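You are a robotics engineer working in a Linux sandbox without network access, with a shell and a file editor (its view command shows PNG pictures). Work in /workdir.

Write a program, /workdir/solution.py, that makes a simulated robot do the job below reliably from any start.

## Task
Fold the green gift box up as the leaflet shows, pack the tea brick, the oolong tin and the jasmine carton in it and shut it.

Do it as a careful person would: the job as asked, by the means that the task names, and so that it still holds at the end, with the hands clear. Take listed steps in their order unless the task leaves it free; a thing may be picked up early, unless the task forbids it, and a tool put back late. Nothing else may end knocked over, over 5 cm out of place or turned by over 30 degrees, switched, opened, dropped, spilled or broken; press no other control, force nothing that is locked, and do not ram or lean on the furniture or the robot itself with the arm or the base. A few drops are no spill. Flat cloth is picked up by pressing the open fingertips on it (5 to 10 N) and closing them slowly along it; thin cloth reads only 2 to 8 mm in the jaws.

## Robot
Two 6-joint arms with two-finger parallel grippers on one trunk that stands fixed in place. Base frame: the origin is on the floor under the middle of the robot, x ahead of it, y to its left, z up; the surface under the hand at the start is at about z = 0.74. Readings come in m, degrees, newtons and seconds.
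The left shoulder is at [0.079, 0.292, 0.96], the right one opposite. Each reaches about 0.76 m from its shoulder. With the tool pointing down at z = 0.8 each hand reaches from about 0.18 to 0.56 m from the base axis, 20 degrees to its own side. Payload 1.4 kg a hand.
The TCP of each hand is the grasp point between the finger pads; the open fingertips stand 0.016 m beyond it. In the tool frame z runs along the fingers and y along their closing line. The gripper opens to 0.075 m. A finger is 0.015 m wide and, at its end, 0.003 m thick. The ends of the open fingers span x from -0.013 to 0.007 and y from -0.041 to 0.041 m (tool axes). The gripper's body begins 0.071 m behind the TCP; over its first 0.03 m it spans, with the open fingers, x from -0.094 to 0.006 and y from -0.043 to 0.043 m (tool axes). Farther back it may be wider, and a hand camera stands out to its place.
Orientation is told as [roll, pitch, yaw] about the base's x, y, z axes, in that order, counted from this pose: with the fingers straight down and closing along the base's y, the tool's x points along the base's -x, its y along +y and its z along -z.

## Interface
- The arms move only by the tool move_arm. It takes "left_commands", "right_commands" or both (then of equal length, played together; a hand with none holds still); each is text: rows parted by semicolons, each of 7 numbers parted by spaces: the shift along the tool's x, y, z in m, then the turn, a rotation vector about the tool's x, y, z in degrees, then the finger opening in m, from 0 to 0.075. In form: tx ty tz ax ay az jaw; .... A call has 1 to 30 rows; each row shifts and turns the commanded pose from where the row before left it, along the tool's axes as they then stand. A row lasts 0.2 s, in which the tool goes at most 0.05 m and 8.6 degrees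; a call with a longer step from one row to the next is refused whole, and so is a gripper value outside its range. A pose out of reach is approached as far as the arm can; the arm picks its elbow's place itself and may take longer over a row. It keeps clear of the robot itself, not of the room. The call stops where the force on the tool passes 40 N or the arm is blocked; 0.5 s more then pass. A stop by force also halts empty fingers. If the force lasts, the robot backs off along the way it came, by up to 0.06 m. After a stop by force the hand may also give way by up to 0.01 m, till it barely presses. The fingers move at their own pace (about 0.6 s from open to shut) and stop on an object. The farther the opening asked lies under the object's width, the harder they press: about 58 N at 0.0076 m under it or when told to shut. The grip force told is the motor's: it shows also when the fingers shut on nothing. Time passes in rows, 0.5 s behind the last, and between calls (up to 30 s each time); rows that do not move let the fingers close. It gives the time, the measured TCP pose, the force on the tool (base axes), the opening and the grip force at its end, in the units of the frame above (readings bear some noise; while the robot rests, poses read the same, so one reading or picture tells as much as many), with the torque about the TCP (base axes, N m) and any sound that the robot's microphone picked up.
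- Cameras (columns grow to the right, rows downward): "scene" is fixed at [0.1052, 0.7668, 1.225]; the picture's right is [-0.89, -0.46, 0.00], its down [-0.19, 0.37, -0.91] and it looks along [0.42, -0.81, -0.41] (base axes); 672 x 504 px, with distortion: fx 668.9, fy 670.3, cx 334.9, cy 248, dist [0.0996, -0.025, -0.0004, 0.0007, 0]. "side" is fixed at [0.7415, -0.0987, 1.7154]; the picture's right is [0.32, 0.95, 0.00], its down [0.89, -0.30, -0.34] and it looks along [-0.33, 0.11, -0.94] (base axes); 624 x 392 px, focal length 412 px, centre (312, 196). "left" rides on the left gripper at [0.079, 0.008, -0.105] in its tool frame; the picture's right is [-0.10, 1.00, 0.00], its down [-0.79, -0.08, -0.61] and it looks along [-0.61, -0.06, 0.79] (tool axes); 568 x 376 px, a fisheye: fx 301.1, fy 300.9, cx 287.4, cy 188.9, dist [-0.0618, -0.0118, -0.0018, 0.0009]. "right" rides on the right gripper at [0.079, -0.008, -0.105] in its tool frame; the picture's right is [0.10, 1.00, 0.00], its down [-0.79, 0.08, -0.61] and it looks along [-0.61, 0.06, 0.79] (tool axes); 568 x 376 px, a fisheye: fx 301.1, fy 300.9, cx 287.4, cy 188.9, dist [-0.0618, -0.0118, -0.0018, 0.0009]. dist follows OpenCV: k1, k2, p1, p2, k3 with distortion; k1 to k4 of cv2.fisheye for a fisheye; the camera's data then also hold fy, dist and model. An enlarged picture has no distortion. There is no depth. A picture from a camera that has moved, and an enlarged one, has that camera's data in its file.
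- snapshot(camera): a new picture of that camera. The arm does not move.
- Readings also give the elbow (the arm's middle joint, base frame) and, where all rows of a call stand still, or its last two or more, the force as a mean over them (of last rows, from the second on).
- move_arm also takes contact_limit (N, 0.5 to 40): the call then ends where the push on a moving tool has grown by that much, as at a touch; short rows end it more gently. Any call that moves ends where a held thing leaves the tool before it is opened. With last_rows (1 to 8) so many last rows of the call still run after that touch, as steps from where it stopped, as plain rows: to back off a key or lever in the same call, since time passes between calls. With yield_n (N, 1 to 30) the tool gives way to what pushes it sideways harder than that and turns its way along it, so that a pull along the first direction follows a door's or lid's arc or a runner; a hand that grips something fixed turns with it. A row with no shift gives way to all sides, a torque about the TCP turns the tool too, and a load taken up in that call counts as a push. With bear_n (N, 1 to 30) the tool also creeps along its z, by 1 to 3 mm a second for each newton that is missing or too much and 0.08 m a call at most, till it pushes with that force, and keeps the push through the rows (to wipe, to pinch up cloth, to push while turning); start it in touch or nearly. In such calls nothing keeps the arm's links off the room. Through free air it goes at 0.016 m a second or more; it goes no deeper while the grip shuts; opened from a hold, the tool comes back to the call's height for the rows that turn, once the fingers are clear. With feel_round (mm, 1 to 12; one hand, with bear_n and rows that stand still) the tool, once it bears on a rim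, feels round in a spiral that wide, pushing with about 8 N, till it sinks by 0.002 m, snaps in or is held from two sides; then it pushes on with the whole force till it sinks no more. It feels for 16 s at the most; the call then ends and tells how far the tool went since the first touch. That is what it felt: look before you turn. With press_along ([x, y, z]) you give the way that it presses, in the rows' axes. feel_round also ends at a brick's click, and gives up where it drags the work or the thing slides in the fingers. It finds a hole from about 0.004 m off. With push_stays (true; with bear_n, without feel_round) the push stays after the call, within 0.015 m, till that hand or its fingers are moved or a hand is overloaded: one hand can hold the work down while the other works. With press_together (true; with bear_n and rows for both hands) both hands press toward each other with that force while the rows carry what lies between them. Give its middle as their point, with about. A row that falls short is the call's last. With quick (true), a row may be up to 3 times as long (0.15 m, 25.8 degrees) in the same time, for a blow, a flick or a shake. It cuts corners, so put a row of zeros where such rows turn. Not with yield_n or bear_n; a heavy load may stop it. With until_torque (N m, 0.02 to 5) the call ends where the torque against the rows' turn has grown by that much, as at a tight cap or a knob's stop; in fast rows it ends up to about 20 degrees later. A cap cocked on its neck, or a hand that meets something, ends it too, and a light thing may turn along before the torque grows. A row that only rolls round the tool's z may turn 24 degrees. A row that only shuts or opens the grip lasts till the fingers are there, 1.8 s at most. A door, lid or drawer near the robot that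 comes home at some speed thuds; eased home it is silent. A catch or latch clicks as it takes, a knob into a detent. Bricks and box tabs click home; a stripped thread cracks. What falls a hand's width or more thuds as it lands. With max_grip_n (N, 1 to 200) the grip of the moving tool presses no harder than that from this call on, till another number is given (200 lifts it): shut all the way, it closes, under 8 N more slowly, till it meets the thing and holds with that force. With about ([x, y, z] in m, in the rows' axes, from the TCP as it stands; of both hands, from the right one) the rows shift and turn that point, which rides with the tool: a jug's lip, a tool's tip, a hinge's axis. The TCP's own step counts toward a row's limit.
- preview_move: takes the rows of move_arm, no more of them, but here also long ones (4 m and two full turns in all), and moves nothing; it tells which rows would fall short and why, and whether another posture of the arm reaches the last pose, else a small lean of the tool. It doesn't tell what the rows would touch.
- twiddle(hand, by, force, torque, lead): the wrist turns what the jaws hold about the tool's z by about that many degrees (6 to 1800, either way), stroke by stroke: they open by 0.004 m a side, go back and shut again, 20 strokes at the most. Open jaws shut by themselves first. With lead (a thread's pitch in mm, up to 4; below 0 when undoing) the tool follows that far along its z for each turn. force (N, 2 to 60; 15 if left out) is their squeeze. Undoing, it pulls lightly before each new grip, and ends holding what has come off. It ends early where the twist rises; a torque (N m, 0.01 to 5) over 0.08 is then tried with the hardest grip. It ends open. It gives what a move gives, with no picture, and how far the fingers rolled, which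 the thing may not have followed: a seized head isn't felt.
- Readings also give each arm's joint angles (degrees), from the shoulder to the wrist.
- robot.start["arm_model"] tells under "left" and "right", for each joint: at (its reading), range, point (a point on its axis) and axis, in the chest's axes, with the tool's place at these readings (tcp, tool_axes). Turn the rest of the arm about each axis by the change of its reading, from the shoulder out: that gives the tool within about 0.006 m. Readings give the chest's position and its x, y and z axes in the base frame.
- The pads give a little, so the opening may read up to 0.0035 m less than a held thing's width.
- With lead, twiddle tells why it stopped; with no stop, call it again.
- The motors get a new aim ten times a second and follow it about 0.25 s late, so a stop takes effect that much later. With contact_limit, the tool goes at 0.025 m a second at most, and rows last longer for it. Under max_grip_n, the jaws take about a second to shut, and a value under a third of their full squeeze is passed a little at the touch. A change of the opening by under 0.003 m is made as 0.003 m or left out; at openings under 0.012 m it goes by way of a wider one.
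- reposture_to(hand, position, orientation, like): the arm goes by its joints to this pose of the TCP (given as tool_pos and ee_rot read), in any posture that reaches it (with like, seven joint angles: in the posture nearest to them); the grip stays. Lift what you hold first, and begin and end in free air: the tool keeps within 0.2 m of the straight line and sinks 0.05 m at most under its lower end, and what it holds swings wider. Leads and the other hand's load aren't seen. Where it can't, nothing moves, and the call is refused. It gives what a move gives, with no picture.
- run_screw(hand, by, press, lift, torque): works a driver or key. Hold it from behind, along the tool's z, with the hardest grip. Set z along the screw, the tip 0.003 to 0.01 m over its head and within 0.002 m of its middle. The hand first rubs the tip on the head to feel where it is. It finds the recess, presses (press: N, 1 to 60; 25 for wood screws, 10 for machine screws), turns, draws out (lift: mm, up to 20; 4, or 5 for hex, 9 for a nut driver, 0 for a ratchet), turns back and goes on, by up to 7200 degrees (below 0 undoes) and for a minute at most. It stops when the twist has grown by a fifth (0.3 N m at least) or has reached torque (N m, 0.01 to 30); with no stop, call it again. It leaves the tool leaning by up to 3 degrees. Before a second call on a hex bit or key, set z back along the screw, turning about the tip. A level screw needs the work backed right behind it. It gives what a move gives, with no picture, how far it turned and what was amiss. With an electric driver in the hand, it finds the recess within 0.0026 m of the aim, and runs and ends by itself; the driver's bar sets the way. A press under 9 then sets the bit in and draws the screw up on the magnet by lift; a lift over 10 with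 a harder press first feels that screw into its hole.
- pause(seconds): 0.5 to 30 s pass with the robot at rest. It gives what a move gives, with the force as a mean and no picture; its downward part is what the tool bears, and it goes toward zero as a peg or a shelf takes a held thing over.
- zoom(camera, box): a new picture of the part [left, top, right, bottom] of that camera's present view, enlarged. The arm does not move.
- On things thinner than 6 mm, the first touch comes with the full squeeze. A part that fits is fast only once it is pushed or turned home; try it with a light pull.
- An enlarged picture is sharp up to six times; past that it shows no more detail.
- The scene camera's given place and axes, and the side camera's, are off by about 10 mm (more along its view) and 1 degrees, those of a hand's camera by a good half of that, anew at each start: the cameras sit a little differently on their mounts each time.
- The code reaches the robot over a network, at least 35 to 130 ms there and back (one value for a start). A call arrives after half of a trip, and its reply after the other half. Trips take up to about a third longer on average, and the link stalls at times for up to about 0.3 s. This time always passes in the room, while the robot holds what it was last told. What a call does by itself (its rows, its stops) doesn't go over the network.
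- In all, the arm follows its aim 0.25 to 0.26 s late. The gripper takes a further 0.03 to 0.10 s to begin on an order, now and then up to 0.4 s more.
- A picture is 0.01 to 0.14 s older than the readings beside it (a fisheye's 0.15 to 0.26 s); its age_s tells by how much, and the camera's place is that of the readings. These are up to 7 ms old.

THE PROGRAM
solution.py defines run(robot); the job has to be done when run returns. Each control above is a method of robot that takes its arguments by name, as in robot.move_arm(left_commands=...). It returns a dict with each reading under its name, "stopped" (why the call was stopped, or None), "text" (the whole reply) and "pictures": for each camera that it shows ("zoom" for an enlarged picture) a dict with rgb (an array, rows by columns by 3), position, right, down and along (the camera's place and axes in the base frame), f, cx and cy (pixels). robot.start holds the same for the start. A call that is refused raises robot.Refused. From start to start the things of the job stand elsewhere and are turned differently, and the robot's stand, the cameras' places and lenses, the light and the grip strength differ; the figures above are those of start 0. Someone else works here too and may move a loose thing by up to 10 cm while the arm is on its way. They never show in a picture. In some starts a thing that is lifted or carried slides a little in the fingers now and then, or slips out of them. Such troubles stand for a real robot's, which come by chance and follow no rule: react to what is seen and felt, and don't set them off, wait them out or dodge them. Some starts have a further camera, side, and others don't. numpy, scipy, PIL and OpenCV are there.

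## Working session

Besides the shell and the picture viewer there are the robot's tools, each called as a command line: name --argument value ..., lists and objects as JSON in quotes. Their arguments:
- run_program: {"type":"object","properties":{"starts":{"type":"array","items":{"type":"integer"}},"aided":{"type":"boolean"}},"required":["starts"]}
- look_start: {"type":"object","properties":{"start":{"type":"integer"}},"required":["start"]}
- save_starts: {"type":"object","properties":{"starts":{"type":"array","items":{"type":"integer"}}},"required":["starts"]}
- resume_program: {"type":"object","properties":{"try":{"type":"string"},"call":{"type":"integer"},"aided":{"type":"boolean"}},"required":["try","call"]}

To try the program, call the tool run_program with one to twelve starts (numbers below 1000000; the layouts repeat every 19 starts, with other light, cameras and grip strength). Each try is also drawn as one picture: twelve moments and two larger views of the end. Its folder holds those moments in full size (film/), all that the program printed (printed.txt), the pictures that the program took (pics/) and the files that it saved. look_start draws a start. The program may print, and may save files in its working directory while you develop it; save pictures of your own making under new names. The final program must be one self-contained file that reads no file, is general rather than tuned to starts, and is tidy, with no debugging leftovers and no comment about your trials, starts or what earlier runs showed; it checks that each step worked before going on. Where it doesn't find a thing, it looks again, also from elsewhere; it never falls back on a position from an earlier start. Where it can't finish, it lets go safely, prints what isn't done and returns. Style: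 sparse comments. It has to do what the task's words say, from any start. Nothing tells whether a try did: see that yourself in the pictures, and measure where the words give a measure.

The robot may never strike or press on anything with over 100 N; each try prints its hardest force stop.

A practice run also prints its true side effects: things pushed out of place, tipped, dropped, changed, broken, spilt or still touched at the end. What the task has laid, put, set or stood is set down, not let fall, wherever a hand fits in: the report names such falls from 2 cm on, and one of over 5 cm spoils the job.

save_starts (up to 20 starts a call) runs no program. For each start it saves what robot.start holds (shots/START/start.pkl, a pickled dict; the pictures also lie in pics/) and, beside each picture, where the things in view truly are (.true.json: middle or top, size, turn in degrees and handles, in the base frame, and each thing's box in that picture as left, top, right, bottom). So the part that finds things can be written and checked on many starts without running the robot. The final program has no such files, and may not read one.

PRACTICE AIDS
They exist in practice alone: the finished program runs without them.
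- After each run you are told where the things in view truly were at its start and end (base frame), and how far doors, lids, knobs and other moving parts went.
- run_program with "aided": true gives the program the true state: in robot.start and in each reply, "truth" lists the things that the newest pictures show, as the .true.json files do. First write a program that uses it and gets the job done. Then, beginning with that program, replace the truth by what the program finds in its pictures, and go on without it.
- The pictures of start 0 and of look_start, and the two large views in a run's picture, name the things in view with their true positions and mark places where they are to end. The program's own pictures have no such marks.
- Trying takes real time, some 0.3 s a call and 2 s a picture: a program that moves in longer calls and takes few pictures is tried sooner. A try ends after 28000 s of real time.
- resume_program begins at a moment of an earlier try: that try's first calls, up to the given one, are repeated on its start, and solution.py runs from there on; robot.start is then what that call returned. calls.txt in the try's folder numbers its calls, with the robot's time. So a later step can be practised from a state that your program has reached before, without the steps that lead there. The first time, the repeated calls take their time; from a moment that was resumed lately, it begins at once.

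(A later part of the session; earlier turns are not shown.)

```bash
cd /workdir/dev; cat s50_cal.py s60_job.py s65_look.py
```

```text
def finger_outline(side, rows=slice(None)):
    """Corners of an open finger, in tool axes."""
    section = [(5.5, 14, 2.4), (-6, 14, 2.4), (6, -10, 6.5), (-38, -10, 6.5), (7, -55, 22), (-94, -55, 22), (-94, -39, 20)]
    return np.array([(x, side * (37.5 + y), z) for x, z, thick in section[rows] for y in (0, thick)]) / 1000


def find_fingertips(pictures, mount):
    """(point in tool axes, pixel) of each open fingertip that stands out in all the pictures."""
    brightest = np.log(np.max([cv2.blur(p.rgb.sum(2, dtype=np.float32), (2, 2)) for p in pictures], 0) + 40)
    found = []
    for side in (-1, 1):
        corners = finger_outline(side, slice(4))
        uv = pictures[0].project(corners, mount)
        u, v = uv[0].astype(int)
        shape = np.ones((112, 112), np.float32)
        cv2.fillConvexPoly(shape, cv2.convexHull(np.round((uv - (u - 14, v - 10)) * 4 - 0.5).astype(np.int32)), 0)
        shape = cv2.resize(shape, (28, 28), interpolation=cv2.INTER_AREA)
        score = cv2.matchTemplate(brightest[v - 45:v + 53, u - 49:u + 49], shape, cv2.TM_CCOEFF_NORMED)
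        _, best, _, at = cv2.minMaxLoc(cv2.resize(score, None, fx=5, fy=5, interpolation=cv2.INTER_CUBIC))
        if best > 0.85:
            found.append((corners[0], uv[0] + (np.array(at) - 2) / 5 - 35.5))
    return found


class Calibration:
    """Joint offsets, camera mounts and the blank's poses, from the hand cameras' views of the flat blank."""
    SPREAD = np.r_[[0.05] * 6, 0.006, 0.006, 0.012, [0.008] * 3]

    def __init__(self, rig):
        self.rig, self.views, self.places, self.guesses = rig, [], [], []
        self.pictures, self.tips = {hand: [] for hand in rig.arms}, {}

    def moved(self, guess):
        self.places.append(np.r_[guess[:2, 3], np.radians(yaw_of(guess))])
        self.guesses.append(self.places[-1])
        self.rig.box = guess

    def add(self, hand, picture, camera, info):
        arm = self.rig.arms[hand]
        spread = np.linalg.inv(info + np.eye(6)) * 4 + np.diag([0.0006] * 3 + [0.002] * 3) ** 2
        whiten = np.linalg.cholesky(np.linalg.inv(spread)).T
        mount = inv(arm.chain.fk(arm.q)) @ picture.pose
        self.views.append((arm, arm.q, mount, camera, whiten, len(self.places) - 1))
        self.pictures[hand].append(picture)
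        self.tips[arm] = picture, mount, find_fingertips(self.pictures[hand], mount)
        self.solve()

    def solve(self):
        left, right = self.rig.arms[LEFT], self.rig.arms[RIGHT]

        def residuals(x):
            out, own = [], {left: x[:12], right: x[12:24]}
            for arm, q, mount, camera, whiten, place in self.views:
                bx, by, yaw = x[25 + 3 * place:28 + 3 * place]
                seen = flat_pose(bx, by, np.degrees(yaw), x[24]) @ camera
                out.append(whiten @ untwist(inv(seen) @ arm.chain.fk(q + own[arm][:6]) @ mount @ twist(own[arm][6:])))
            for arm, (picture, mount, tips) in self.tips.items():
                out += [np.r_[(picture.project(p, mount @ twist(own[arm][6:])) - uv) / (0.5, 1), np.zeros(4)] for p, uv in tips]
            return np.concatenate(out)

        x = np.r_[left.offset, left.mount, right.offset, right.mount, self.rig.box[2, 3], np.ravel(self.places)]
        prior = np.r_[np.zeros(24), TABLE, np.ravel(self.guesses)]
        firm = np.r_[self.SPREAD, self.SPREAD, 0.0005, [0.05, 0.05, 0.1] * len(self.places)] ** -2
        for _ in range(2):
            r = residuals(x)
            J = np.array([residuals(x + d) - r for d in np.eye(len(x)) * 1e-6]).T / 1e-6
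            weight = np.ones(len(r))
            for _ in range(8):
                step = -np.linalg.solve(J.T @ (J * weight[:, None]) + np.diag(firm), J.T @ (weight * r) + firm * (x - prior))
                self.misfit = ((r + J @ step).reshape(-1, 6) ** 2).mean(1)
                weight = np.repeat(1 / (1 + self.misfit / 4), 6)
            x = x + step
        left.offset, left.mount, right.offset, right.mount = x[:24].reshape(4, 6)
        self.places = list(x[25:].reshape(-1, 3))
        bx, by, yaw = self.places[-1]
        self.rig.box = flat_pose(bx, by, np.degrees(yaw), x[24])


FURNITURE = np.array([(x, y, z) for y in np.arange(-0.37, 0.38, 0.02) for x, z in ((0.15, 0.85), (0.15, 0.875), (0.15, 0.9), (0.12, 0.9))])
LOOKOUTS = np.array([(0.25, 0.27, TABLE + 0.345), (0.33, 0.25, TABLE + 0.36)])


class Job(Rig):
    def __init__(self, robot):
        super().__init__(robot)
        self.box, self.angles = np.eye(4), dict.fromkeys(NAMES, 0.)

    def obstacles(self, hand):
        """Points on the box, the table, the robot's trunk and the other arm."""
        other = self.arms[LEFT if hand == RIGHT else RIGHT]
        middles, radii = other.spheres(other.q)
        shell = middles[:, None] + radii[:, None, None] * np.r_[np.eye(3), -np.eye(3)]
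        return cKDTree(np.r_[apply(self.box, box_points(self.angles)), shell.reshape(-1, 3), FURNITURE])

    def clearance(self, hand, q, obstacles):
        middles, radii = self.arms[hand].spheres(q)
        return (np.minimum(obstacles.query(middles)[0], middles[:, 2] - TABLE - 0.02) - radii).min()

    def ease(self, hand, *ways):
        """How easily the hand gets there: the least of its joints' slack and its room, as a share of enough."""
        arm, least = self.arms[hand], 1
        for way in ways:
            q = arm.solve(way.pose, arm.chain.rest)
            if q is None:
                return -1
            middles, radii = arm.spheres(q)
            room = (cKDTree(FURNITURE).query(middles)[0] - radii).min()
            least = min(np.abs(q[:, None] - arm.chain.limits).min() / 0.15, room / 0.03, least)
        return least

    def route(self, hand, way):
        """Joint poses that lead to the waypoint, over the box if the straight way is not clear."""
        arm, obstacles, best = self.arms[hand], self.obstacles(hand), (-1, None)

        def detours(M):
            x, y, z = apply(M, TIP)
            lifted, high = pose(p=(0, 0, 0.07)) @ M, Way(rot(Y, -35) @ DOWN, (np.clip(x, 0.34, 0.45), y, TABLE + 0.27)).pose
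            return [], [lifted], [high], [lifted, high]

        for rise in detours(arm.pose):
            for fall in detours(way.pose):
                stops = [arm.q]
                for M in rise + fall[::-1] + [way.pose]:
                    stops.append(arm.solve(M, stops[-1]))
                    if stops[-1] is None:
                        break
                else:
                    gaps = [self.clearance(hand, q, obstacles) for a, b in zip(stops, stops[1:]) for q in np.linspace(a, b, 9)]
                    gap = min(min(gaps) - min(gaps[0], gaps[-1], 0.02), 0) - 0.0005 * len(stops)
                    best = max(best, (gap, stops[1:]), key=lambda option: option[0])
                    if gap > -0.0025:
                        return best[1]
        return best[1]

    def travel(self, ways):
        """Moves free hands to their waypoints, one after the other."""
        for hand, way in ways.items():
            arm = self.arms[hand]
            for _ in range(3):
                stops, lost = self.route(hand, way), arm.lost
                if stops is None:
                    raise Hitch(f'the {hand} hand cannot reach a pose that it needs')
                if lost:
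                    arm.goal = arm.q
                arm.target, arm.lost = stops[-1], False
                path = [(q, arm.jaw) for q in stops[:-1]] + [(stops[-1], arm.jaw if way.jaw is None else way.jaw)]
                if self.play({hand: path}, step=0.04, turn=8):
                    if lost:
                        arm.goal = arm.q
                        self.play({hand: path[-1:]})
                    break
            else:
                raise Hitch(f'the way of the {hand} hand is blocked')

    def lookout(self, hand, eye=LOOKOUTS[0]):
        """Where the hand stands aside and its camera overlooks the work."""
        eye = eye * (1, self.arms[hand].side, 1)
        return Way(attitude((0.385, 0, TABLE + 0.05) - eye, -X) @ rot(Y, 18), eye, jaw=OPEN, at=CAMERA)

    def parked(self, hand, eye=LOOKOUTS[0]):
        arm = self.arms[hand]
        return np.linalg.norm((arm.pose - self.lookout(hand, eye).pose)[:3, 3]) < 0.02 and arm.jaw == OPEN and not arm.lost

    def park(self, *hands, eye=LOOKOUTS[0]):
        for hand in sorted(hands or self.arms, key=lambda hand: -self.arms[hand].place()[2]):
            if not self.parked(hand, eye):
                try:
                    self.travel({hand: self.lookout(hand, eye)})
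                except Hitch:
                    self.withdraw()
                    self.travel({hand: self.lookout(hand, eye)})

    def withdraw(self):
        """Takes the load off both hands, lets go of the card and draws the fingers back along themselves."""
        busy = [arm for arm in self.arms.values() if arm.place()[2] < TABLE + 0.22]
        for arm in busy:
            self.play({arm.name: [(arm.q, arm.width + 0.02 * (0.0012 < arm.width < 0.05))]}, hold=2, max_grip_n=200)
        for arm in busy:
            back = arm.chain.ik(pose(p=0.025 * Z) @ arm.chain.fk(arm.q) @ pose(p=-0.06 * Z), arm.q)[0]
            self.play({arm.name: [(back, arm.jaw)]}, step=0.015)
            arm.target = back


VIEWPOINTS = [(20, 35, -5, .27), (60, 15, 0, .24), (125, 0, -15, .27), (80, -15, 0, .25), (40, -10, 20, .26),
              (-25, 0, 15, .28), (0, 10, 15, .24), (110, 15, -30, .33), (60, 30, -20, .3), (45, 25, -20, .35)]


class Watcher(Job):
    def __init__(self, robot):
        super().__init__(robot)
        self.calibration, self.sights = Calibration(self), {}
        self.items, self.hoped, self.close_views = {}, {}, []
        self.loose = {name for name in RANGES if name[0] not in ('outer', 'top', 'inner', 'wing')}

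    def shoot(self, camera):
        """A new view from this camera, taken at rest."""
        if self.swaying:
            self.call('pause', seconds=0.8)
        picture = Picture(self.call('snapshot', camera=camera)['pictures'][camera])
        if camera not in self.arms:
            return View(picture, picture.pose)
        arm = self.arms[camera]
        mount = inv(arm.chain.fk(arm.q)) @ picture.pose @ twist(arm.mount)
        sight = self.sights[camera] if camera in self.sights and self.parked(camera) else np.eye(4)
        return View(picture, arm.pose @ mount @ sight, mount)

    def enlarge(self, camera, view, points):
        """That part of the camera's latest view which shows these points."""
        uv, size = view.project(points), np.array([view.picture.w, view.picture.h])
        low = np.clip(uv.min(0) - 14, 0, size - 40)
        high = np.clip(uv.max(0) + 14, low + 40, size)
        picture = Picture(self.call('zoom', camera=camera, box=[*map(float, (*low, *high))])['pictures']['zoom'])
        return View(picture, view.camera, view.mount, view.tint)

    def view_flat(self, hand, view):
        """Adds a view of the flat blank to the calibration, if the outline can be fitted."""
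        camera, best = inv(self.box) @ view.camera, (None, None, 0)
        for nudge in ((0, 0), (.08, 0), (-.08, 0), (0, .08), (0, -.08)):
            fit = fit_flat(view, fit_flat(view, camera @ twist(np.r_[0, 0, 0, nudge, 0]))[0], (8, 5, 3, 3))
            best = max(best, fit, key=lambda f: f[2])
            if best[2] > 350:
                break
        if best[2] > 200:
            self.calibration.add(hand, view.picture, *best[:2])
        return best[2] > 200

    def locate_blank(self):
        for eye in LOOKOUTS[[0, 1, 0]]:
            self.park(eye=eye)
            views = {camera: self.shoot(camera) for camera in self.arms}
            others = [] if self.calibration.views else [self.shoot('scene')]
            self.calibration.moved(find_blank([*views.values(), *others])[0])
            if sum(self.view_flat(hand, view) for hand, view in views.items()):
                return
        raise GiveUp('the flat blank was not found')

    def viewpoint(self, hand, target, yaw, lean, pitch, distance):
        """The tool pose from which the hand's camera looks at the target."""
        side = self.arms[hand].side
        R = rot(X, -lean * side) @ rot(Y, pitch) @ rot(Z, -yaw * side) @ DOWN
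        return Way(R, target - R @ (-0.61, 0, 0.79) * distance, at=CAMERA)

    def tour(self, hand, count):
        arm, obstacles, done = self.arms[hand], self.obstacles(hand), 0
        for view in VIEWPOINTS:
            ways = [self.viewpoint(hand, apply(self.box, CENTROID) + pull * arm.side * Y, *view) for pull in (0, 0.06, 0.12)]
            ways = [way for way in ways if (q := arm.solve(way.pose)) is not None and self.clearance(hand, q, obstacles) > 0.025]
            if ways and done < count:
                with suppress(Hitch):
                    self.go({hand: ways[0]}, step=0.04, turn=8)
                    done += self.view_flat(hand, self.shoot(hand))
        self.park(hand)

    def calibrate(self, count):
        """Each hand views the flat blank from several sides; the views are dropped if it has not lain still."""
        views = self.calibration.views
        for _ in range(3):
            first = len(views)
            for hand in self.arms:
                self.tour(hand, count)
            last, before = len(views), self.box
            self.locate_blank()
            if close_to(self.box, before, 0.012, 3):
                return
            del views[first:last]
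            self.calibration.solve()

    def take_sights(self):
        """Measures on the flat blank how each camera is off at its lookout."""
        self.park()
        points = apply(self.box, box_points(self.angles))
        views = [self.enlarge(hand, self.shoot(hand), points) for hand in self.arms]
        fit = BoxFit(views, self.box, self.angles, ())
        fit.refine((20, 12, 8, 5, 3, 3), (1e-5, 1e-5), cameras=(0.01, 0.03))
        if fit.agreement > 0.6:
            self.sights = {hand: inv(view.camera) @ camera for hand, view, camera in zip(self.arms, views, fit.cameras)}

    def expect(self, angles):
        """Notes where the next moves should leave these creases."""
        self.hoped.update(angles)
        self.loose |= set(angles)

    def fix(self, angles):
        """Notes creases that can no longer move."""
        self.angles.update(angles)
        self.loose -= set(angles)

    def look(self):
        """Finds the box and its creases' angles; where the model fits badly it looks again, with all creases free."""
        hoped, changed = {**self.angles, **self.hoped}, [name for name in NAMES if name in self.hoped]
        midway = {name: (self.angles[name] + hoped[name]) / 2 for name in NAMES}
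        states, results = [hoped, self.angles, midway] if changed else [hoped], []
        for eye, loose in ((LOOKOUTS[0], self.loose), (LOOKOUTS[0], RANGES), (LOOKOUTS[1], RANGES)):
            self.park(eye=eye)
            wide = [self.shoot(hand) for hand in self.arms]
            guess = search_pose(wide, self.box, hoped)
            points = np.concatenate([apply(box, box_points(state)) for box in (self.box, guess) for state in states])
            views, fits = [self.enlarge(hand, view, points) for hand, view in zip(self.arms, wide)], []
            for state in states:
                guess = search_pose(wide, self.box, state) if fits else guess
                fits.append(BoxFit(views, self.box, state, loose).solve(changed, guess))
                if fits[-1].agreement > 0.8:
                    break
            results.append(max(fits, key=lambda fit: fit.rate(fit.box)))
            if results[-1].agreement > 0.68:
                break
        best = max(results, key=lambda fit: fit.agreement - 0.002 * len(fit.loose))
        if best.agreement < 0.3:
            raise GiveUp('the box was lost from view')
        self.box, self.close_views, self.hoped = best.box, best.views, {}
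        self.angles.update(best.angles)

    def note_item(self, name, view, near, reach):
        """Notes the item's place if this view shows it within reach of the point."""
        score, found, sides = max(((*match_item(view, name, near, reach, sides), sides) for sides in (0, 1)), key=lambda m: m[0])
        if score > 0.62:
            found = match_item(view, name, found[:3, 3], 0.006, sides, 0.001, yaw_of(found) + np.arange(-6, 7, 1.5))[1]
            self.items[name] = max((found, found @ pose(rot(Z, 180))), key=lambda M: M[:3, 1] @ self.items.get(name, M)[:3, 1])
        return score > 0.62

    def spot_item(self, hand, name):
        return self.note_item(name, self.shoot(hand), self.items[name][:3, 3], 0.12)

    def outlooks(self):
        """Moves the hands from one place to the next and names the cameras worth asking there."""
        self.park()
        yield LEFT, RIGHT
        for y, x in ((0.38, 0.3), (0.38, 0.48), (0.14, 0.3), (0.14, 0.48)):
            for hand, arm in self.arms.items():
                with suppress(Hitch):
                    self.travel({hand: Way(DOWN, (x, y * arm.side, TABLE + 0.25), jaw=OPEN)})
                    yield [hand]
                    self.park(hand)
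        yield ['scene']

    def find_items(self, names):
        """Searches the whole table, and enlarges what may be an item before believing it."""
        missing = list(names)
        for cameras in self.outlooks():
            views = {camera: self.shoot(camera) for camera in cameras}
            for name in list(missing):
                leads = [(*match_item(view, name, tile, 0.1, name != 'tea brick', 0.004, range(0, 360, 15)), camera)
                         for camera, view in views.items() for tile in TILES]
                leads.sort(key=lambda lead: 0.3 * np.linalg.norm((views[lead[2]].camera - lead[1])[:3, 3]) - lead[0])
                for score, lead, camera in leads[:3]:
                    around = apply(lead, [(x, y, 0.01) for x in (-0.06, 0.06) for y in (-0.06, 0.06)])
                    if score > 0.45 and self.note_item(name, self.enlarge(camera, views[camera], around), lead[:3, 3], 0.03):
                        missing.remove(name)
                        break
            if not missing:
                return
        raise GiveUp(f'the {missing[0]} was not found')
```

```bash
cd /workdir/dev; cat s70_fold.py
```

```text
SPOTS = np.array([(x, y, 0.003) for x, y in [(0, -.08), (0, 0), (0, .08), (0, .16), (0, .2), (0, .24)]]
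                 + [(s * x, y, 0.003) for s in (-1, 1) for x, y in
                    [(.06, -.08), (.06, 0), (.06, .08), (.06, .14), (.06, .19), (.05, .24), (.12, -.025), (.12, .025), (.18, -.02), (.18, .02)]])


class Folder(Watcher):
    def crease(self, name):
        return Crease(self.box, name, self.angles)

    def finger(self, hand, p, force=(0, 0, 0), lean=25):
        """Shut fingers that point down at p (base frame), leaning to their own side."""
        return Way(attitude((0.15, -self.arms[hand].side * np.tan(np.radians(lean)), -1), -X), p, force, jaw=0)

    def slide_blank(self, goal):
        """One stroke of two fingertips that takes the flat blank toward the goal."""
        start, turn = self.box, wrap(yaw_of(goal) - yaw_of(self.box))
        turn += np.clip(turn / 2, -6, 6)  # the fingertips slip a little
        share = 1 / np.ceil(abs(turn) / 50 + 1e-6)
        first, last = apply(start, CENTROID), apply(goal, CENTROID)
        track = [pose(rot(Z, yaw_of(start) + turn * u), first + (last - first) * u) @ pose(p=-CENTROID)
                 for u in np.linspace(0, share, 6)]
        spots = np.array([apply(M, SPOTS) for M in track])
        off = np.abs(spots[..., 0] - 0.39).max(0)
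        apart = (spots[:, :, None, 1] - spots[:, None, :, 1]).min(0)
        left, right = (np.array([min(self.ease(hand, self.finger(hand, a), self.finger(hand, b)), 0.8) for a, b in zip(*spots[::5])])
                       for hand in self.arms)
        merit = np.minimum(apart, 0.24) - 0.2 * apart - 1.2 * np.maximum(off[:, None], off) + 0.6 * (left[:, None] + right)
        pair = np.unravel_index(np.argmax(merit), merit.shape)
        lines = {hand: spots[:, k] for hand, k in zip(self.arms, pair)}
        self.go({hand: [self.finger(hand, line[0] + lift * Z) for lift in (0.06, 0.012)] for hand, line in lines.items()})
        self.go({hand: self.finger(hand, line[0], -5 * Z) for hand, line in lines.items()}, step=0.01)
        for hand, line in lines.items():
            line += self.arms[hand].place() - line[0]
        pull = {hand: unit(line[-1] - line[-2]) * 2.5 - 5 * Z for hand, line in lines.items()}
        self.go({hand: [self.finger(hand, b, unit(b - a) * 2.5 - 5 * Z) for a, b in zip(line, line[1:])]
                 for hand, line in lines.items()}, step=0.012)
        for _ in range(3 * (share == 1)):
            lag = {hand: (line[-1] - self.arms[hand].place()) * (1, 1, 0) for hand, line in lines.items()}
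            if np.abs(list(lag.values())).max() > 0.005:
                pull = {hand: pull[hand] + np.clip(lag[hand] * 150, -2, 2) for hand in lines}
                self.go({hand: self.finger(hand, line[-1], pull[hand]) for hand, line in lines.items()}, step=0.008)
        self.go({hand: [self.finger(hand, arm.place() + lift * Z) for lift in (0.002, 0.06)] for hand, arm in self.arms.items()},
                step=0.015)

    def pinch(self, hand, name, length, tilt, grip, pitch=0, x=0.):
        """Takes a lying panel between its crease and its edge and tips the hand to raise it."""
        crease, arm = self.crease(name), self.arms[hand]
        inside = min((OPEN - length) * 0.6, 0.013)

        def way(tip, width, inside, press=0., lift=0., jaw=None, share=0.):
            R = crease.astride(90 + tip, pitch)
            inner = finger(R, -crease.out, width)
            way = Way(R, crease.point(180, inside, x) + (HALF + lift) * Z, -press * Z, jaw, inner)
            way.at = inner + (TIP - inner) * share
            return way

        self.travel({hand: way(-3, OPEN, inside, lift=0.065, jaw=OPEN)})
        self.go({hand: way(-3, OPEN, inside, lift=0.004)})
        self.settle(hand)
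        self.go({hand: way(-3, OPEN, inside, 22, share=0.2)}, step=0.01)
        self.go({hand: way(-3, length + inside - 0.002, inside - 0.002, 22, jaw=0.03, share=0.2)}, hold=5, max_grip_n=min(grip, 16))
        if arm.width > length * np.cos(np.radians(self.angles[name])) - 0.008:
            for tip, force in ((10, min(grip, 16)), (tilt, grip)):
                self.go({hand: way(tip, arm.width, 0.003, 21)}, step=0.005, turn=3, max_grip_n=force)
            self.call('pause', seconds=4)
        else:
            tilt = 0
        self.go({hand: way(tilt, OPEN, 0.006, 2, jaw=OPEN)}, hold=2)
        self.go({hand: [way(0, OPEN, inside, lift=0.01), way(0, OPEN, inside, lift=0.08)]}, max_grip_n=200)

    def sweep(self, hand, crease, start, end, way, force=0., inward=0., stride=10):
        """Pushes a panel round along way(angle), harder wherever it lags, and tells how far it got."""
        arm, angle = self.arms[hand], start
        for _ in range(20):
            asked = min(angle + stride, end + 1)
            aim, normal = way(asked), crease.ray(asked + 90)
            aim.force = force * (normal - inward * crease.ray(asked))
            self.go({hand: aim}, step=0.012)
            lag = (apply(aim.pose, aim.at) - arm.place(aim.at)) @ normal
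            angle = asked - np.degrees(lag / crease.radius(arm.place(aim.at)))
            if angle > end - 1.5 or arm.push(aim.at) @ normal > 20:
                break
            force = max(force + min(lag / arm.give(normal, aim.at), 4), 0)
        return angle

    def tuck_height(self):
        return apply(panel_frames(self.angles)['tuck'], (0, 0.267, 0))[2]

    def fold_back_wall(self, end):
        """The left hand holds the base while the right one gets under the lid and lays the back wall over."""
        crease, rest = self.crease('back'), self.angles['back']
        lying = rest < 42

        def holder(lift, press=0.):
            spot = crease.point(180, 0.07 if lying else 0.097, 0.01)
            return Way(crease.astride(124 if lying else 142, 10), spot + (HALF + lift) * Z, -press * Z, 0)

        def under(radius, angle, tool, force=0., gap=0.):
            return Way(crease.astride(tool, 10), crease.point(angle, radius, 0.01, 0.004 + gap), force * crease.ray(angle + 90), 0)

        def pusher(angle, radius=0.046, force=0., gap=0.):
            return under(radius, angle, np.interp(angle, (65, 110, 155), (28, 32, 68)), force, gap)

        self.go({LEFT: [holder(0.08), holder(0.01)]})
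        self.go({LEFT: holder(0, 12 if lying else 9)}, step=0.01)
        if lying:
            low = np.interp(self.tuck_height(), (0.008, 0.02), (2.1, 3.4))
            self.go({RIGHT: [under(0.25, 18, 36), under(0.228, low + 1, 36)]})
            self.go({RIGHT: under(0.226, low, 36)})
            self.settle(RIGHT)
            self.go({RIGHT: under(0.201, low + 0.6, 36)}, step=0.005)
            arc = [(0.185, 15, 33), (0.168, 35, 25), (0.152, 55, 24), (0.145, 75, 25), (0.145, 95, 28), (0.145, 114, 32)]
            self.go({RIGHT: [under(*a, 2) for a in arc]}, step=0.02)
            self.call('pause', seconds=4)
            self.go({RIGHT: [under(*a) for a in arc[:1:-1]] + [under(0.2, 30, 35)]})
        else:
            self.go({RIGHT: [under(0.2, 30, 35), pusher(rest, 0.045, gap=0.02), pusher(rest, gap=0.005)]})
            self.settle(RIGHT)
            reached = self.sweep(RIGHT, crease, max(rest, 65), end, pusher)
            self.call('pause', seconds=8)
            self.go({RIGHT: [pusher(angle) for angle in np.linspace(reached, 60, 6)] + [under(0.2, 30, 35)]}, step=0.015)
        self.go({LEFT: [holder(0.002), holder(0.06)]}, step=0.015)

    def fold_front_wall(self, end):
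        """The left hand takes the front wall by its faces and lays it over; the right one keeps the box from sliding."""
        crease, back, rest = self.crease('front'), self.crease('back'), self.angles['front']

        def grip(angle, radius=0.043, jaw=0., down=0.):
            return Way(crease.astride(max(angle, 38), 22), crease.point(angle, radius, 0.015), -down * Z, jaw)

        def pusher(angle, tool=None, jaw=0.03):
            R = crease.astride(tool or np.interp(angle, (120, 155), (95, 72)), 22)
            return Way(R, crease.point(angle, 0.046, 0.015, 0.002), jaw=jaw, at=finger(R, crease.out, jaw))

        def stop(gap, lift, force=(0, 0, 0)):
            return Way(back.astride(33, 10), back.point(0, 0.004 + gap, 0.015) + lift * Z, force, 0)

        self.go({LEFT: [grip(max(rest, 50), 0.12, 0.026), grip(rest, 0.075, 0.026), grip(rest, jaw=0.026)],
                 RIGHT: [stop(0.12, 0.1), stop(0.03, 0.02), stop(0.008, 0.004)]})
        self.settle(LEFT, RIGHT)
        self.go({LEFT: grip(max(rest, 38), down=4)}, hold=4)
        self.go({LEFT: [grip(a, down=np.interp(a, (40, 90, 118), (5, 8, 12))) for a in np.linspace(max(rest, 38), 118, 7)]},
                step=0.008, turn=5)
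        self.go({RIGHT: [stop(0, 0.002, -2 * back.out), stop(0, 0, -3 * back.out - 6 * Z)]}, step=0.005)
        self.go({LEFT: [pusher(120, 116, 0.012), pusher(120, 116, 0.012), pusher(122)]}, turn=5)
        reached = self.sweep(LEFT, crease, 122, end, pusher, 1.5, 0.15)
        self.call('pause', seconds=8)
        self.go({LEFT: [pusher(a) for a in np.linspace(reached, 95, 5)] + [grip(90, jaw=0.03), grip(90, 0.1, 0.03)]}, step=0.012)
        self.go({RIGHT: [stop(0.006, 0.006), stop(0.12, 0.1)]})

    def at(self, x, y, z=0.):
        return apply(self.box, (x, y, z))

    def aim(self, along, stalk):
        return attitude(self.box[:3, :3] @ along, self.box[:3, :3] @ stalk)

    def turn_box(self, goal):
        """The right hand takes the front wall by its faces and slides the box round to the goal."""
        crease, start = self.crease('front'), self.box
        turn = wrap(yaw_of(goal) - yaw_of(start))

        def way(share, lift=0., jaw=0.):
            box = pose(rot(Z, turn * share) @ start[:3, :3], start[:3, 3] + share * (goal - start)[:3, 3])
            spot = apply(box @ inv(start), crease.point(self.angles['front'], 0.042)) + 0.04 * box[:3, 0]
            return Way(attitude(-Z, box[:3, 0]), spot + lift * Z, jaw=jaw)

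        self.travel({RIGHT: way(0, 0.06, 0.035)})
        self.go({RIGHT: way(0, jaw=0.035)})
        self.settle(RIGHT)
        self.jaws(RIGHT, 0)
        held = self.arms[RIGHT].width > 0.001
        if held:
            self.go({RIGHT: [way(u) for u in np.linspace(0, 1, 6)]}, step=0.015, turn=6)
            self.box = goal
        self.jaws(RIGHT, 0.035)
        self.go({RIGHT: way(float(held), 0.09, 0.035)})

    def hold_base(self, side, x=0.025, jaw=0.054):
        """The hand on this side pins the base, its open jaws propping the long walls; returns the ways that let go."""
        hand, R = RIGHT if side > 0 else LEFT, self.aim((-side * 0.5, 0, -1), side * X)

        def way(back, lift, jaw, press=0.):
            return Way(R, self.at(side * (x + back), 0, 0.003 + lift), -press * Z, jaw, TIP + 0.006 * X)

        self.travel({hand: way(0.07, 0.1, 0.03)})
        self.go({hand: way(0, 0.008, 0.03)})
        self.settle(hand)
        self.go({hand: way(0, -0.001, jaw, 3)}, step=0.005)
        self.go({hand: way(0, 0, jaw, 21)}, step=0.01)
        return {hand: [way(0, 0, jaw, 2), way(0, 0.012, 0.03), way(0.07, 0.1, 0.03)]}

    def fold_ear(self, name, end, nudge=False):
        """A fingertip swings the ear round past its place, so that it springs back to a right angle."""
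        (kind, side), crease, rest = name, self.crease(name), self.angles[name]
        hand, back = RIGHT if side > 0 else LEFT, kind == 'back ear'

        def way(angle, gap=0., lift=0.):
            yaw = np.interp(angle, (-25, 60, 152), (-10, 5, 42) if back else (5, -5, -15))
            roll = np.interp(angle, (60, 152), (-45, -63)) if back else np.interp(angle, (-25, 60), (-18, 0))
            along = rot(Z, -yaw * side) @ rot(Y, -side * (43 if back else 55)) @ (-side * X)
            R = self.aim(along, rot(along, roll * side) @ Z)
            p = crease.point(angle, 0.038, 0, np.interp(angle, (0, 90), (0.014, 0.005)) + gap)
            return Way(R, p + crease.ahead * (TABLE + 0.031 + lift - p[2]), jaw=0)

        self.travel({hand: way(rest, 0.03, 0.06)})
        self.go({hand: way(rest, 0.015)})
        self.go({hand: [way(a) for a in np.linspace(rest, end, 10)]}, step=0.012)
        self.settle(hand)
        self.call('pause', seconds=7)
        self.go({hand: [way(a) for a in np.linspace(end, 80, 5)] + [way(70, 0.02, 0.08)]}, step=0.015)

    def roll(self, side):
        """One hand holds the box by its front wall; the other gets under the side wall and rolls it into the slots."""
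        hand, other = (RIGHT, LEFT)[::side]
        a, start, across = self.angles, self.box, self.box[:3, 0] * side
        wall, front = lambda: self.crease(('outer', side)), self.crease('front')

        def holder(angle, radius=0.03, jaw=0., tip=0., press=0.):
            turn, heel = rot(start[:3, 0], -tip), apply(start, (0, 0.055, 0))
            R = attitude(across * 0.5 - front.ray(angle), -across)
            return Way(turn @ R, heel + turn @ (front.point(angle, radius) - across * 0.045 - heel), -press * Z, jaw)

        def track():
            self.box = pose(p=0.85 * across * ((self.arms[other].place() - anchor) @ across)) @ start

        def nudge(angle, x=0.112):
            return Way(wall().astride(38), self.crease('back').point(angle, 0.112, 0, 0.008) + x * across, jaw=0)

        def scoop(radius, lift):
            return Way(wall().astride(38, 20), wall().point(0, radius, -0.02) + lift * Z, jaw=0)

        def lifter(angle, radius=0.045, lift=0.):
            R = wall().astride(max(angle - 16, 32), 20)
            return Way(R, wall().point(angle, radius, -0.02, 0.002) + lift * Z, jaw=0.07, at=finger(R, across, 0.07))

        def way(outer, top, inner, tool, jaw=None, radius=0.04, force=0., lift=0.):
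            fold = Crease(self.box, ('inner', side), {('outer', side): outer, ('top', side): top})
            R, p = wall().astride(tool, 20), fold.point(inner, radius, -0.02, 0.002)
            if jaw is None:
                jaw = ((wall().origin - p) @ across + HALF) / np.sin(np.radians(tool))
            return Way(R, p + lift * Z, force * fold.ray(inner + 80), jaw, finger(R, -across, jaw))

        self.clicks = 0
        self.travel({other: holder(a['front'], 0.09, 0.035)})
        self.go({other: holder(a['front'], jaw=0.035)})
        self.settle(other)
        self.jaws(other, 0)
        if self.arms[other].width < 0.001:
            raise Hitch('the front wall was missed')
        anchor = self.arms[other].place()
        self.go({other: [holder(91), holder(91, press=8)]}, step=0.008)
        if a['back'] < 84:
            behind = min(a['back'], 80) - 9
            self.travel({hand: nudge(behind, 0.16)})
            self.go({hand: nudge(behind)})
            self.go({hand: nudge(99)}, step=0.012, hold=3)
            self.go({hand: [nudge(behind), nudge(behind, 0.16)]})
        if a['top', side] + a['inner', side] < 50:
            self.travel({hand: scoop(0.15, 0.05)})
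            self.go({hand: scoop(0.14, 0.005)})
            self.settle(hand)
            self.go({other: [holder(90), holder(90, tip=13)]}, step=0.008)
            self.go({hand: scoop(0.11, 0.004)}, step=0.008)
            self.go({other: [holder(90, press=2), holder(90, press=14)]}, step=0.008)
            track()
            self.go({hand: [way(15, 4, 4, 35, 0), way(35, 7, 7, 33, 0), way(55, 8, 8, 33, 0, 0.035), way(75, 8, 8, 35, 0, 0.028),
                            way(90, 8, 8, 40, 0, 0.025), way(90, 20, 12, 50, 0, 0.025, 2), way(90, 35, 12, 65, 0, 0.025, 2)]}, step=0.012)
            track()
            self.go({hand: [way(90, 35, 12, 65, jaw, 0.025, 1) for jaw in np.linspace(0.004, 0.052, 13)]})
            track()
            self.go({hand: way(90, 68, 12, 70, 0.052, 0.025, 2)}, step=0.008)
        else:
            low = max(a['outer', side] - 18, 9)
            self.go({other: holder(90, press=14)}, step=0.008)
            track()
            self.travel({hand: lifter(low, 0.1, 0.03)})
            self.go({hand: [lifter(low, 0.08)] + [lifter(angle) for angle in np.linspace(low, 92, 7)]}, step=0.01)
        for hem in range(100, 181, 10):
            radius, tool = np.interp(hem, (100, 135, 180), (0.027, 0.046, 0.04)), np.interp(hem, (100, 140, 180), (74, 83, 90))
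            top = np.interp(hem, (130, 170), (90, 72))
            track()
            self.go({hand: way(90, top, hem - top, tool, radius=radius, force=3)}, step=0.008)
        for _ in range(20):
            self.go({hand: way(90, 70, 110, 90, 0.002, 0.04)}, hold=4)
            if self.arms[hand].width < 0.0105:
                break
        for jaw in (0.0095, 0.0101, 0.009, 0.0098, 0.0106):
            if self.clicks < 2:
                self.go({hand: way(90, 90, 90, 90, 0.004, 0.05)}, hold=3)
                self.jaws(hand, jaw, hold=4)
        jaw = 0.03 if self.clicks else OPEN
        self.go({hand: way(90, 90, 90, 90, jaw, 0.05)}, hold=2)
        self.go({hand: way(90, 90, 90, 90, jaw, 0.05, lift=0.07), other: holder(90)}, step=0.015)
        self.go({other: [holder(90, jaw=0.035)] * 3 + [holder(90, 0.11, 0.035)]}, step=0.02)

    def press_wall(self, side):
        """A fingertip on the rolled wall pushes its tabs down into the slots."""
        hand, R = RIGHT if side > 0 else LEFT, self.aim((0, 0.35, -1), side * X)
        way = lambda lift, press=0.: Way(R, self.at(side * 0.0875, -0.01, 0.062 + lift), -press * Z, 0, TIP + 0.001 * X)
        self.travel({hand: way(0.05)})
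        self.go({hand: way(0.006)})
        self.settle(hand)
        self.go({hand: [way(0, 3), way(0, 22)]}, step=0.008, hold=2)
        self.go({hand: [way(0), way(0.05)]}, step=0.015)


def finger(R, toward, width):
    """The inside of that fingertip which lies on the side `toward`, in tool axes."""
    return TIP + Y * np.sign(R[:, 1] @ toward) * width / 2
```

```bash
cd /workdir/dev; cat s80_pack.py s85_lid.py s90_task.py
```

```text
class Packer(Folder):
    def grip(self, item, pitch, lift=0., jaw=None, press=0.):
        """The fingers on the long sides of an item, the wrist drawn back along it by pitch."""
        R = item[:3, :3] @ attitude((0, np.tan(np.radians(pitch)), -1), -Y)
        return Way(R, apply(item, (0, -0.008, 0.007 + lift)), -press * Z, jaw)

    def hover(self, item, pitch):
        """Above the item, where the hand's camera sees it whole."""
        return self.grip(item @ pose(p=(0, -0.05 * np.tan(np.radians(pitch)), 0)), pitch, 0.075, OPEN)

    def best_grip(self, hand, item, pitches=(15, 30, 0, -20, 44), skews=(0, 15, -15, 30, -30)):
        """(ease, how the jaws are turned on the item, pitch). Skewed jaws square the item as they shut."""
        best = (-2,)
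        for skew in skews:
            for turn in (skew, skew + 180) if item[0, 1] > 0 else (skew + 180, skew):
                for pitch in pitches:
                    M = item @ pose(rot(Z, turn))
                    best = max(best, (self.ease(hand, self.grip(M, pitch), self.hover(M, pitch)), turn, pitch), key=lambda o: o[0])
                    if best[0] > 0.7:
                        return best
        return best

    def hand_for(self, name):
        return LEFT if self.items[name][1, 3] > 0 else RIGHT

    def approach(self, name, turn, pitch):
        """Hovers over the item until it is seen to lie right there; tells whether it is."""
        hand = self.hand_for(name)
        for _ in range(4):
            thought = self.items[name]
            self.travel({hand: self.hover(thought @ pose(rot(Z, turn)), pitch)})
            if not self.spot_item(hand, name):
                break
            if close_to(self.items[name], thought, 0.01, 10):
                return True
        return False

    def find_again(self, name):
        with suppress(Hitch):
            if self.approach(name, *self.best_grip(self.hand_for(name), self.items[name])[1:]):
                return
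        self.find_items([name])

    def release(self, hand, place, pitch, opening):
        self.carrying = False
        self.go({hand: self.grip(place, pitch, jaw=opening)}, hold=3, max_grip_n=200)
        self.go({hand: self.grip(place, pitch, 0.09)}, step=0.02)

    def carry(self, name, turn, pitch, deliver):
        """Takes an item and delivers it; after a hitch, an item that is still held goes back where it was."""
        hand = self.hand_for(name)
        if not self.approach(name, turn, pitch):
            return
        item, arm = self.items[name] @ pose(rot(Z, turn)), self.arms[hand]
        self.go({hand: [self.grip(item, pitch, 0.04, 0.072), self.grip(item, pitch)]}, step=0.02)
        self.settle(hand)
        self.jaws(hand, 0, max_grip_n=35)
        if not 0.033 < arm.width < (0.056 if turn % 180 else 0.044):
            return self.release(hand, item, pitch, OPEN)
        try:
            self.carrying = True
            deliver(hand, item)
        except Hitch:
            self.call('pause', seconds=1)
            self.carrying = arm.width > 0.03
            if not self.carrying:
                raise
            here = pose(item[:3, :3], (*arm.place()[:2], TABLE))
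            self.go({hand: Way(arm.pose[:3, :3], here[:3, 3] + 0.11 * Z)}, step=0.015)
            self.bring(hand, pitch, here, item, 0.1)

    def bring(self, hand, pitch, start, spot, lift):
        self.go({hand: [self.grip(M, pitch, lift) for M in between(start, spot)]})
        self.go({hand: self.grip(spot, pitch, press=2)}, step=0.012)
        self.release(hand, spot, pitch, 0.066)

    def shift(self, name, turn, pitch, spot):
        """Carries an item low over the table to the spot."""
        def deliver(hand, item):
            self.bring(hand, pitch, item, spot, 0.04)
            self.items[name] = spot

        self.carry(name, turn, pitch, deliver)

    def pack(self, name, lowered, slid):
        """Lowers an item into the box at x = lowered and slides it along the floor."""
        inside = lambda x, y=-0.003: self.box @ pose(p=(x, y, 0.003))

        def deliver(hand, item):
            arm = self.arms[hand]
            beside, over = inside(-0.19 * arm.side, -0.014), inside(lowered, -0.01)
            low = [self.grip(M, 30, lift) for M, lift in zip(between(item, beside), (0.025, 0.035, 0.045, 0.07, 0.098))]
            self.go({hand: low + [self.grip(M, 30, 0.098) for M in between(beside, over)[1:]]})
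            self.go({hand: self.grip(inside(lowered), 30, 0.075)}, step=0.012)
            self.settle(hand)
            self.go({hand: self.grip(inside(lowered), 30, 0.003)}, step=0.012)
            if arm.place()[2] > self.box[2, 3] + 0.024:
                raise Hitch('the item does not go down into the box')
            place = inside(slid, 0.006)
            self.go({hand: [self.grip(place, 30, 0.002), self.grip(place, 30, press=2)]}, step=0.008)
            self.release(hand, place, 30, 0.046)

        self.carry(name, self.best_grip(self.hand_for(name), self.items[name], [30], [0])[1], 30, deliver)


def between(start, end, count=5):
    turn = wrap(yaw_of(end) - yaw_of(start))
    return [pose(rot(Z, yaw_of(start) + u * turn), (start + u * (end - start))[:3, 3]) for u in np.linspace(0, 1, count)]


class Closer(Packer):
    def tuck_grip(self, side, lid, tuck, radius, jaw=0., press=0.):
        """The hand on this side astride the tuck, pressing along the lid."""
        fold, outward = Crease(self.box, 'tuck', {**self.angles, 'lid': lid}), self.box[:3, 0] * side
        R = attitude(-outward * 0.5 - fold.ray(tuck), outward)
        return Way(R, fold.point(tuck, radius) + outward * (0.015 + tuck * 1.5e-4), -press * fold.out, jaw)

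    def fold_wing(self, side, end):
        """One hand holds the lid upright from above; a fingertip of the other swings the wing round past its place."""
        hand, other = (RIGHT, LEFT)[::side]
        lid, upright, rest = self.angles['lid'], 87 - self.angles['back'], self.angles['wing', side]
        crease = Crease(self.box, ('wing', side), {**self.angles, 'lid': upright})
        holder = lambda lid, radius=-0.01, jaw=0., press=0.: self.tuck_grip(-side, lid, 0, radius, jaw, press)

        def way(angle, gap=0., aside=0.):
            along = rot(Z, side * np.interp(angle, (0, 70, 160), (6, 0, -22))) @ (-side, 0, -np.interp(angle, (0, 90), (0.5, 0.36)))
            R = self.aim(along, rot(along, side * np.interp(angle, (0, 160), (10, -15))) @ -Z)
            p = crease.point(angle, 0.038, 0.014, np.interp(angle, (0, 70, 130, 160), (0.008, 0.002, 0.003, 0.005)) + gap)
            return Way(R, p + self.box[:3, 0] * side * aside, jaw=0)

        self.travel({other: holder(lid, 0.062, 0.05)})
        self.go({other: holder(lid, jaw=0.05)})
        self.settle(other)
        self.jaws(other, 0)
        self.go({other: [holder(upright), holder(upright, press=12)]}, step=0.008)
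        self.travel({hand: way(rest, 0.015, 0.05)})
        self.go({hand: way(rest, 0.015)})
        self.go({hand: [way(a) for a in np.linspace(rest, 120, 7)]}, step=0.012)
        reached = self.sweep(hand, crease, 120, end, way)
        self.call('pause', seconds=7)
        self.go({hand: [way(a) for a in np.linspace(reached, 80, 5)] + [way(80, aside=0.07)]}, step=0.015)
        self.go({other: [holder(upright)] + [holder(upright, jaw=0.04)] * 3 + [holder(upright, 0.062, 0.04)]}, step=0.02)
        self.park(other)

    def follow(self, hand, ways):
        """Goes from waypoint to waypoint, pushing harder by what the hand lags; tells how many it has passed."""
        arm, plane, force = self.arms[hand], self.box[:3, 1:3], np.zeros(3)
        for count, way in enumerate(ways):
            way.force = force
            self.go({hand: way}, step=0.012)
            levers, lag = arm.levers(way.at) @ plane, (apply(way.pose, way.at) - arm.place(way.at)) @ plane
            if np.linalg.norm(lag) > 0.02:
                return count
            force = force + 0.6 * plane @ np.linalg.solve(levers.T @ (levers / STIFFNESS[:, None]), lag)
            force *= min(1, 9 / np.linalg.norm(force))
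        return len(ways)

    def pin_wall(self):
        """The left hand pins the box by its front left corner; returns the ways that let go."""
        def way(x, lift, press=0.):
            return Way(self.aim((0.8, 0, -1), -Y), self.at(x, -0.04, 0.063 + lift), -press * Z, 0)

        x = -0.086
        for _ in range(3):
            self.travel({LEFT: way(x, 0.05)})
            self.go({LEFT: way(x, 0.005)})
            self.settle(LEFT)
            self.settle(LEFT)
            self.go({LEFT: [way(x, 0, 3), way(x, 0, 18)]}, step=0.008)
            across, _, height = apply(inv(self.box), self.arms[LEFT].place())
            if height > 0.052:
                return {LEFT: [way(x, 0), way(-0.1, 0.015), way(-0.2, 0.06)]}
            self.withdraw()
            x += 0.003 * np.sign(x - across)
        raise Hitch('the box cannot be pinned')

    def bend_tuck(self, end):
        """The right hand takes the tuck by its faces and bends it forward while the lid leans back."""
        lid, tuck = self.angles['lid'], self.angles['tuck']
        way = lambda lid, tuck, radius=0.026, jaw=0.: self.tuck_grip(1, lid, tuck, radius, jaw)
        self.travel({RIGHT: way(lid, tuck, 0.075, 0.045)})
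        self.go({RIGHT: way(lid, tuck, jaw=0.045)})
        self.settle(RIGHT)
        self.jaws(RIGHT, 0)
        self.go({RIGHT: [way(*a) for a in np.linspace((lid, tuck), (-8, 70), 6)]}, step=0.012, turn=5)
        self.follow(RIGHT, [way(*a) for a in np.linspace((-20, 92), (72 - end, end), 4)])
        self.call('pause', seconds=6)
        self.go({RIGHT: [way(*a) for a in np.linspace((72 - end, end), (-12, 70), 5)]}, step=0.015)
        self.go({RIGHT: [way(-12, 70, radius, 0.035) for radius in (0.026, 0.026, 0.08)]}, step=0.02)

    def lead_tuck(self):
        """The right hand, astride the fold, leads the tuck down behind the front wall."""
        def astride(lid, tuck, gap=0., slack=0.):
            fold = Crease(self.box, 'tuck', {**self.angles, 'lid': lid})
            tool = -lid * 0.47
            R = attitude(-0.7 * self.box[:3, 0] - fold.ray(tool), self.box[:3, 0])
            p = fold.point(tuck, 0.035 - lid * 6e-5, 0, 0.002)
            jaw = ((p - fold.origin) @ fold.up + 0.002) / np.cos(np.radians(tool)) + slack
            return Way(R, p + 0.02 * self.box[:3, 0] - gap * R[:, 2], jaw=jaw, at=finger(R, fold.up, jaw) + 0.006 * X)

        def on_top(lid, tool, jaw, press):
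            fold = Crease(self.box, 'tuck', {**self.angles, 'lid': lid})
            R = attitude(-0.7 * self.box[:3, 0] - fold.ray(tool), self.box[:3, 0])
            p = fold.point(180, 0.031) - 0.002 * fold.up + 0.02 * self.box[:3, 0]
            return Way(R, p, press * fold.up, jaw, finger(R, -fold.up, jaw) + 0.006 * X)

        lid, tuck = self.angles['lid'], self.angles['tuck']
        self.travel({RIGHT: astride(lid, tuck, 0.045, 0.02)})
        self.go({RIGHT: astride(lid, tuck, 0.005, 0.012)})
        self.settle(RIGHT)
        path = list(np.linspace((lid, tuck, 0, 0.012), (max(lid, 10), 114, 0, 0), 5)[1:])
        path += [(a, 114) for a in (20, 30, 40, 48, 53, 53, 60, 66, 70) if a > lid]
        passed = self.follow(RIGHT, [astride(*a) for a in path])
        if passed < len(path):
            self.go({RIGHT: [astride(*a) for a in path[:passed][::-1]] + [astride(lid, tuck, 0.045, 0.02)]}, step=0.015)
            return
        self.go({RIGHT: [on_top(71, -40, 0.034, 3), on_top(73, -60, 0.034, 3)] + [on_top(74, -62, jaw, 3) for jaw in (0.043, 0.052, 0.06)]},
                step=0.008, turn=5)
        self.go({RIGHT: [on_top(82, -70, 0.06, 4), on_top(90, -80, 0.06, 6), on_top(90, -80, 0.06, 14)]}, step=0.008)
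        self.call('pause', seconds=10)
        self.go({RIGHT: [on_top(90, -80, 0.06, 0), on_top(50, -80, 0.06, 0)]}, step=0.012)

    def press_lid(self):
        def way(lid, gap=0., force=0.):
            return Way(self.aim((-0.5, 0.15, -1), X), self.crease('lid').point(lid, 0.085, 0, 0.002 + gap), -force * Z, 0)

        self.travel({RIGHT: way(65, 0.04)})
        self.go({RIGHT: [way(70), way(80, force=4), way(90, force=6), way(90, force=14)]}, step=0.008)
        self.call('pause', seconds=10)
        self.go({RIGHT: [way(90), way(90, 0.06)]}, step=0.012)


GRIPS = 16, 12, 22
ITEMS = {'tea brick': (-0.03, -0.03), 'oolong tin': (0.03, -0.003), 'jasmine carton': (0.046, 0.044)}


class Task(Closer):
    def __init__(self, robot):
        super().__init__(robot)
        self.middle = 0.38

    def repeat(self, tries, what, done, attempt, check=None):
        """Attempts a step, and looks at the outcome, until it is done."""
        for count in range(tries):
            if done():
                return
            try:
                attempt(count)
            except Hitch:
                self.withdraw()
            (check or self.look)()
        if not done():
            raise GiveUp(what)

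    def survey(self):
        self.locate_blank()
        self.calibrate(3)
        self.middle = np.clip(apply(self.box, box_points({}))[:, 0].max() - 0.225, 0.355, 0.405)
        self.find_items(ITEMS)

    def room(self, spot, name):
        return min(np.linalg.norm((M - spot)[:2, 3]) for other, M in self.items.items() if other != name)

    def handy(self, name):
        item = self.items[name]
        return abs(item[1, 3]) > 0.2 and self.best_grip(self.hand_for(name), item, [30], [0])[0] > 0.7

    def stow(self, name):
        """Sets the item down beside the work, out of the hands' way and ready to be picked up."""
        hand, x = self.hand_for(name), self.items[name][0, 3]
        side, (_, turn, pitch) = self.arms[hand].side, self.best_grip(hand, self.items[name])
        row = 0.41 if side > 0 else -0.455
        spots = [flat_pose(far, row + side * y, -90) for far in np.arange(0.37, 0.52, 0.02) for y in (0, 0.03, 0.06, -0.12)]
        spots.sort(key=lambda M: abs(M[1, 3] - row) + 0.2 * abs(M[0, 3] - x) - 10 * min(self.room(M, name), 0.1))
        spot = next((M for M in spots if self.ease(hand, self.grip(M, pitch), self.grip(M, pitch, 0.09)) > 0.35), spots[0])
        self.shift(name, turn, pitch, spot)

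    def clear_table(self):
        for name in sorted(ITEMS, key=lambda name: -abs(self.items[name][1, 3])):
            self.repeat(6, f'the {name} could not be set aside',
                        lambda: not -0.43 < self.items[name][1, 3] < 0.385 and self.handy(name),
                        lambda _: self.stow(name), lambda: self.find_again(name))

    def place_blank(self):
        """Slides the blank sideways on, so that each hand faces one of the long walls."""
        goal = flat_pose(self.middle, 0, 180)
        slide = lambda *within: self.repeat(14, 'the blank could not be slid into place', lambda: close_to(self.box, goal, *within),
                                            lambda _: self.slide_blank(goal), self.locate_blank)
        self.locate_blank()
        slide(0.02, 7)
        self.calibrate(7)
        slide(0.03, 10)
        self.take_sights()
        self.look()

    def raise_long_walls(self):
        a = self.angles

        def back(count):
            if a['back'] < 42 and self.tuck_height() < (0.0095 if count < 6 else 0.007):
                self.expect({'tuck': a['tuck'] + 6})
                self.pinch(RIGHT, 'tuck', 0.0508, 25 if count else 18, GRIPS[count % 3])
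            else:
                self.expect({'back': 57 if a['back'] < 42 else 85})
                self.fold_back_wall(162)

        def front(count):
            if a['front'] < 20:
                self.expect({'front': a['front'] + 8})
                self.pinch(LEFT, 'front', 0.0575, 30 if count else 18, GRIPS[count % 3], 15 if count else 0, 0.02)
            else:
                self.expect({'front': 88})
                self.fold_front_wall(155 if a['front'] < 45 else 162)

        self.repeat(14, 'the back wall is not up', lambda: a['back'] > 72, back)
        self.repeat(14, 'the front wall is not up', lambda: a['front'] > 72, front)

    def square_box(self):
        goal = flat_pose(0.365, 0, -90, self.box[2, 3])
        self.repeat(4, 'the box could not be turned to the robot', lambda: close_to(self.box, goal, 0.016, 6), lambda _: self.turn_box(goal))

    def fold_ears(self, side):
        out = lambda: [name for name in (('back ear', side), ('front ear', side)) if self.angles[name] < 72]

        def fold(count):
            self.square_box()
            self.expect(dict.fromkeys(out(), 87))
            let_go = self.hold_base(-side)
            for ear in out():
                self.fold_ear(ear, 155 + 3 * count)
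            self.go(let_go)

        self.repeat(4, 'an ear is not folded in', lambda: not out(), fold)

    def roll_wall(self, side):
        a, self.clicks = self.angles, 0
        rolled = {('outer', side): 90, ('top', side): 84, ('inner', side): 96, ('front ear', side): 90, ('back ear', side): 90}
        standing = lambda: a['outer', side] > 80 and a['top', side] + a['inner', side] > 160

        def roll(_):
            self.square_box()
            self.expect({**rolled, 'front': 90, 'back': 90})
            self.press_wall(side) if standing() else self.roll(side)
            if self.clicks >= 2:
                self.fix(rolled)

        self.repeat(6, 'a side wall is not locked', lambda: self.clicks >= 2 and standing(), roll)

    def packed(self, name):
        return (np.abs(apply(inv(self.box), self.items[name][:3, 3])[:2]) < (0.075, 0.04)).all()

    def pack_item(self, name):
        def put(_):
            self.square_box()
            self.pack(name, *ITEMS[name]) if self.handy(name) else self.stow(name)

        def check():
            self.look()
            if not (any(self.note_item(name, view, self.at(0, 0, 0.003), 0.07) for view in self.close_views) and self.packed(name)):
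                self.find_again(name)

        self.fix({'front': 90, 'back': 90})
        self.repeat(7, f'the {name} is not in the box', lambda: self.packed(name), put, check)

    def fold_in_wing(self, side):
        def fold(count):
            self.square_box()
            self.expect({('wing', side): 91})
            self.fold_wing(side, 158 + 4 * count)

        self.repeat(4, 'a wing of the lid is not folded', lambda: self.angles['wing', side] > 84, fold)
        self.fix({('wing', side): 91})

    def shut_lid(self):
        a = self.angles

        def shut(count):
            if a['lid'] < 8:
                self.square_box()
            bent = a['tuck'] > 56
            self.expect({'lid': 90, 'tuck': 90} if bent else {'lid': -13, 'tuck': 65})
            if a['lid'] > 58 and a['tuck'] > 85:
                return self.press_lid()
            let_go = self.pin_wall()
            self.lead_tuck() if bent else self.bend_tuck(120 + 4 * count)
            self.go(let_go)

        self.repeat(7, 'the lid is not shut', lambda: a['lid'] > 87, shut)

    def steps(self):
        return ([self.survey, self.clear_table, self.place_blank, self.raise_long_walls, self.square_box]
                + [lambda side=side, step=step: step(side) for step in (self.fold_ears, self.roll_wall) for side in (1, -1)]
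                + [lambda name=name: self.pack_item(name) for name in ITEMS]
                + [lambda side=side: self.fold_in_wing(side) for side in (1, -1)] + [self.shut_lid])
```

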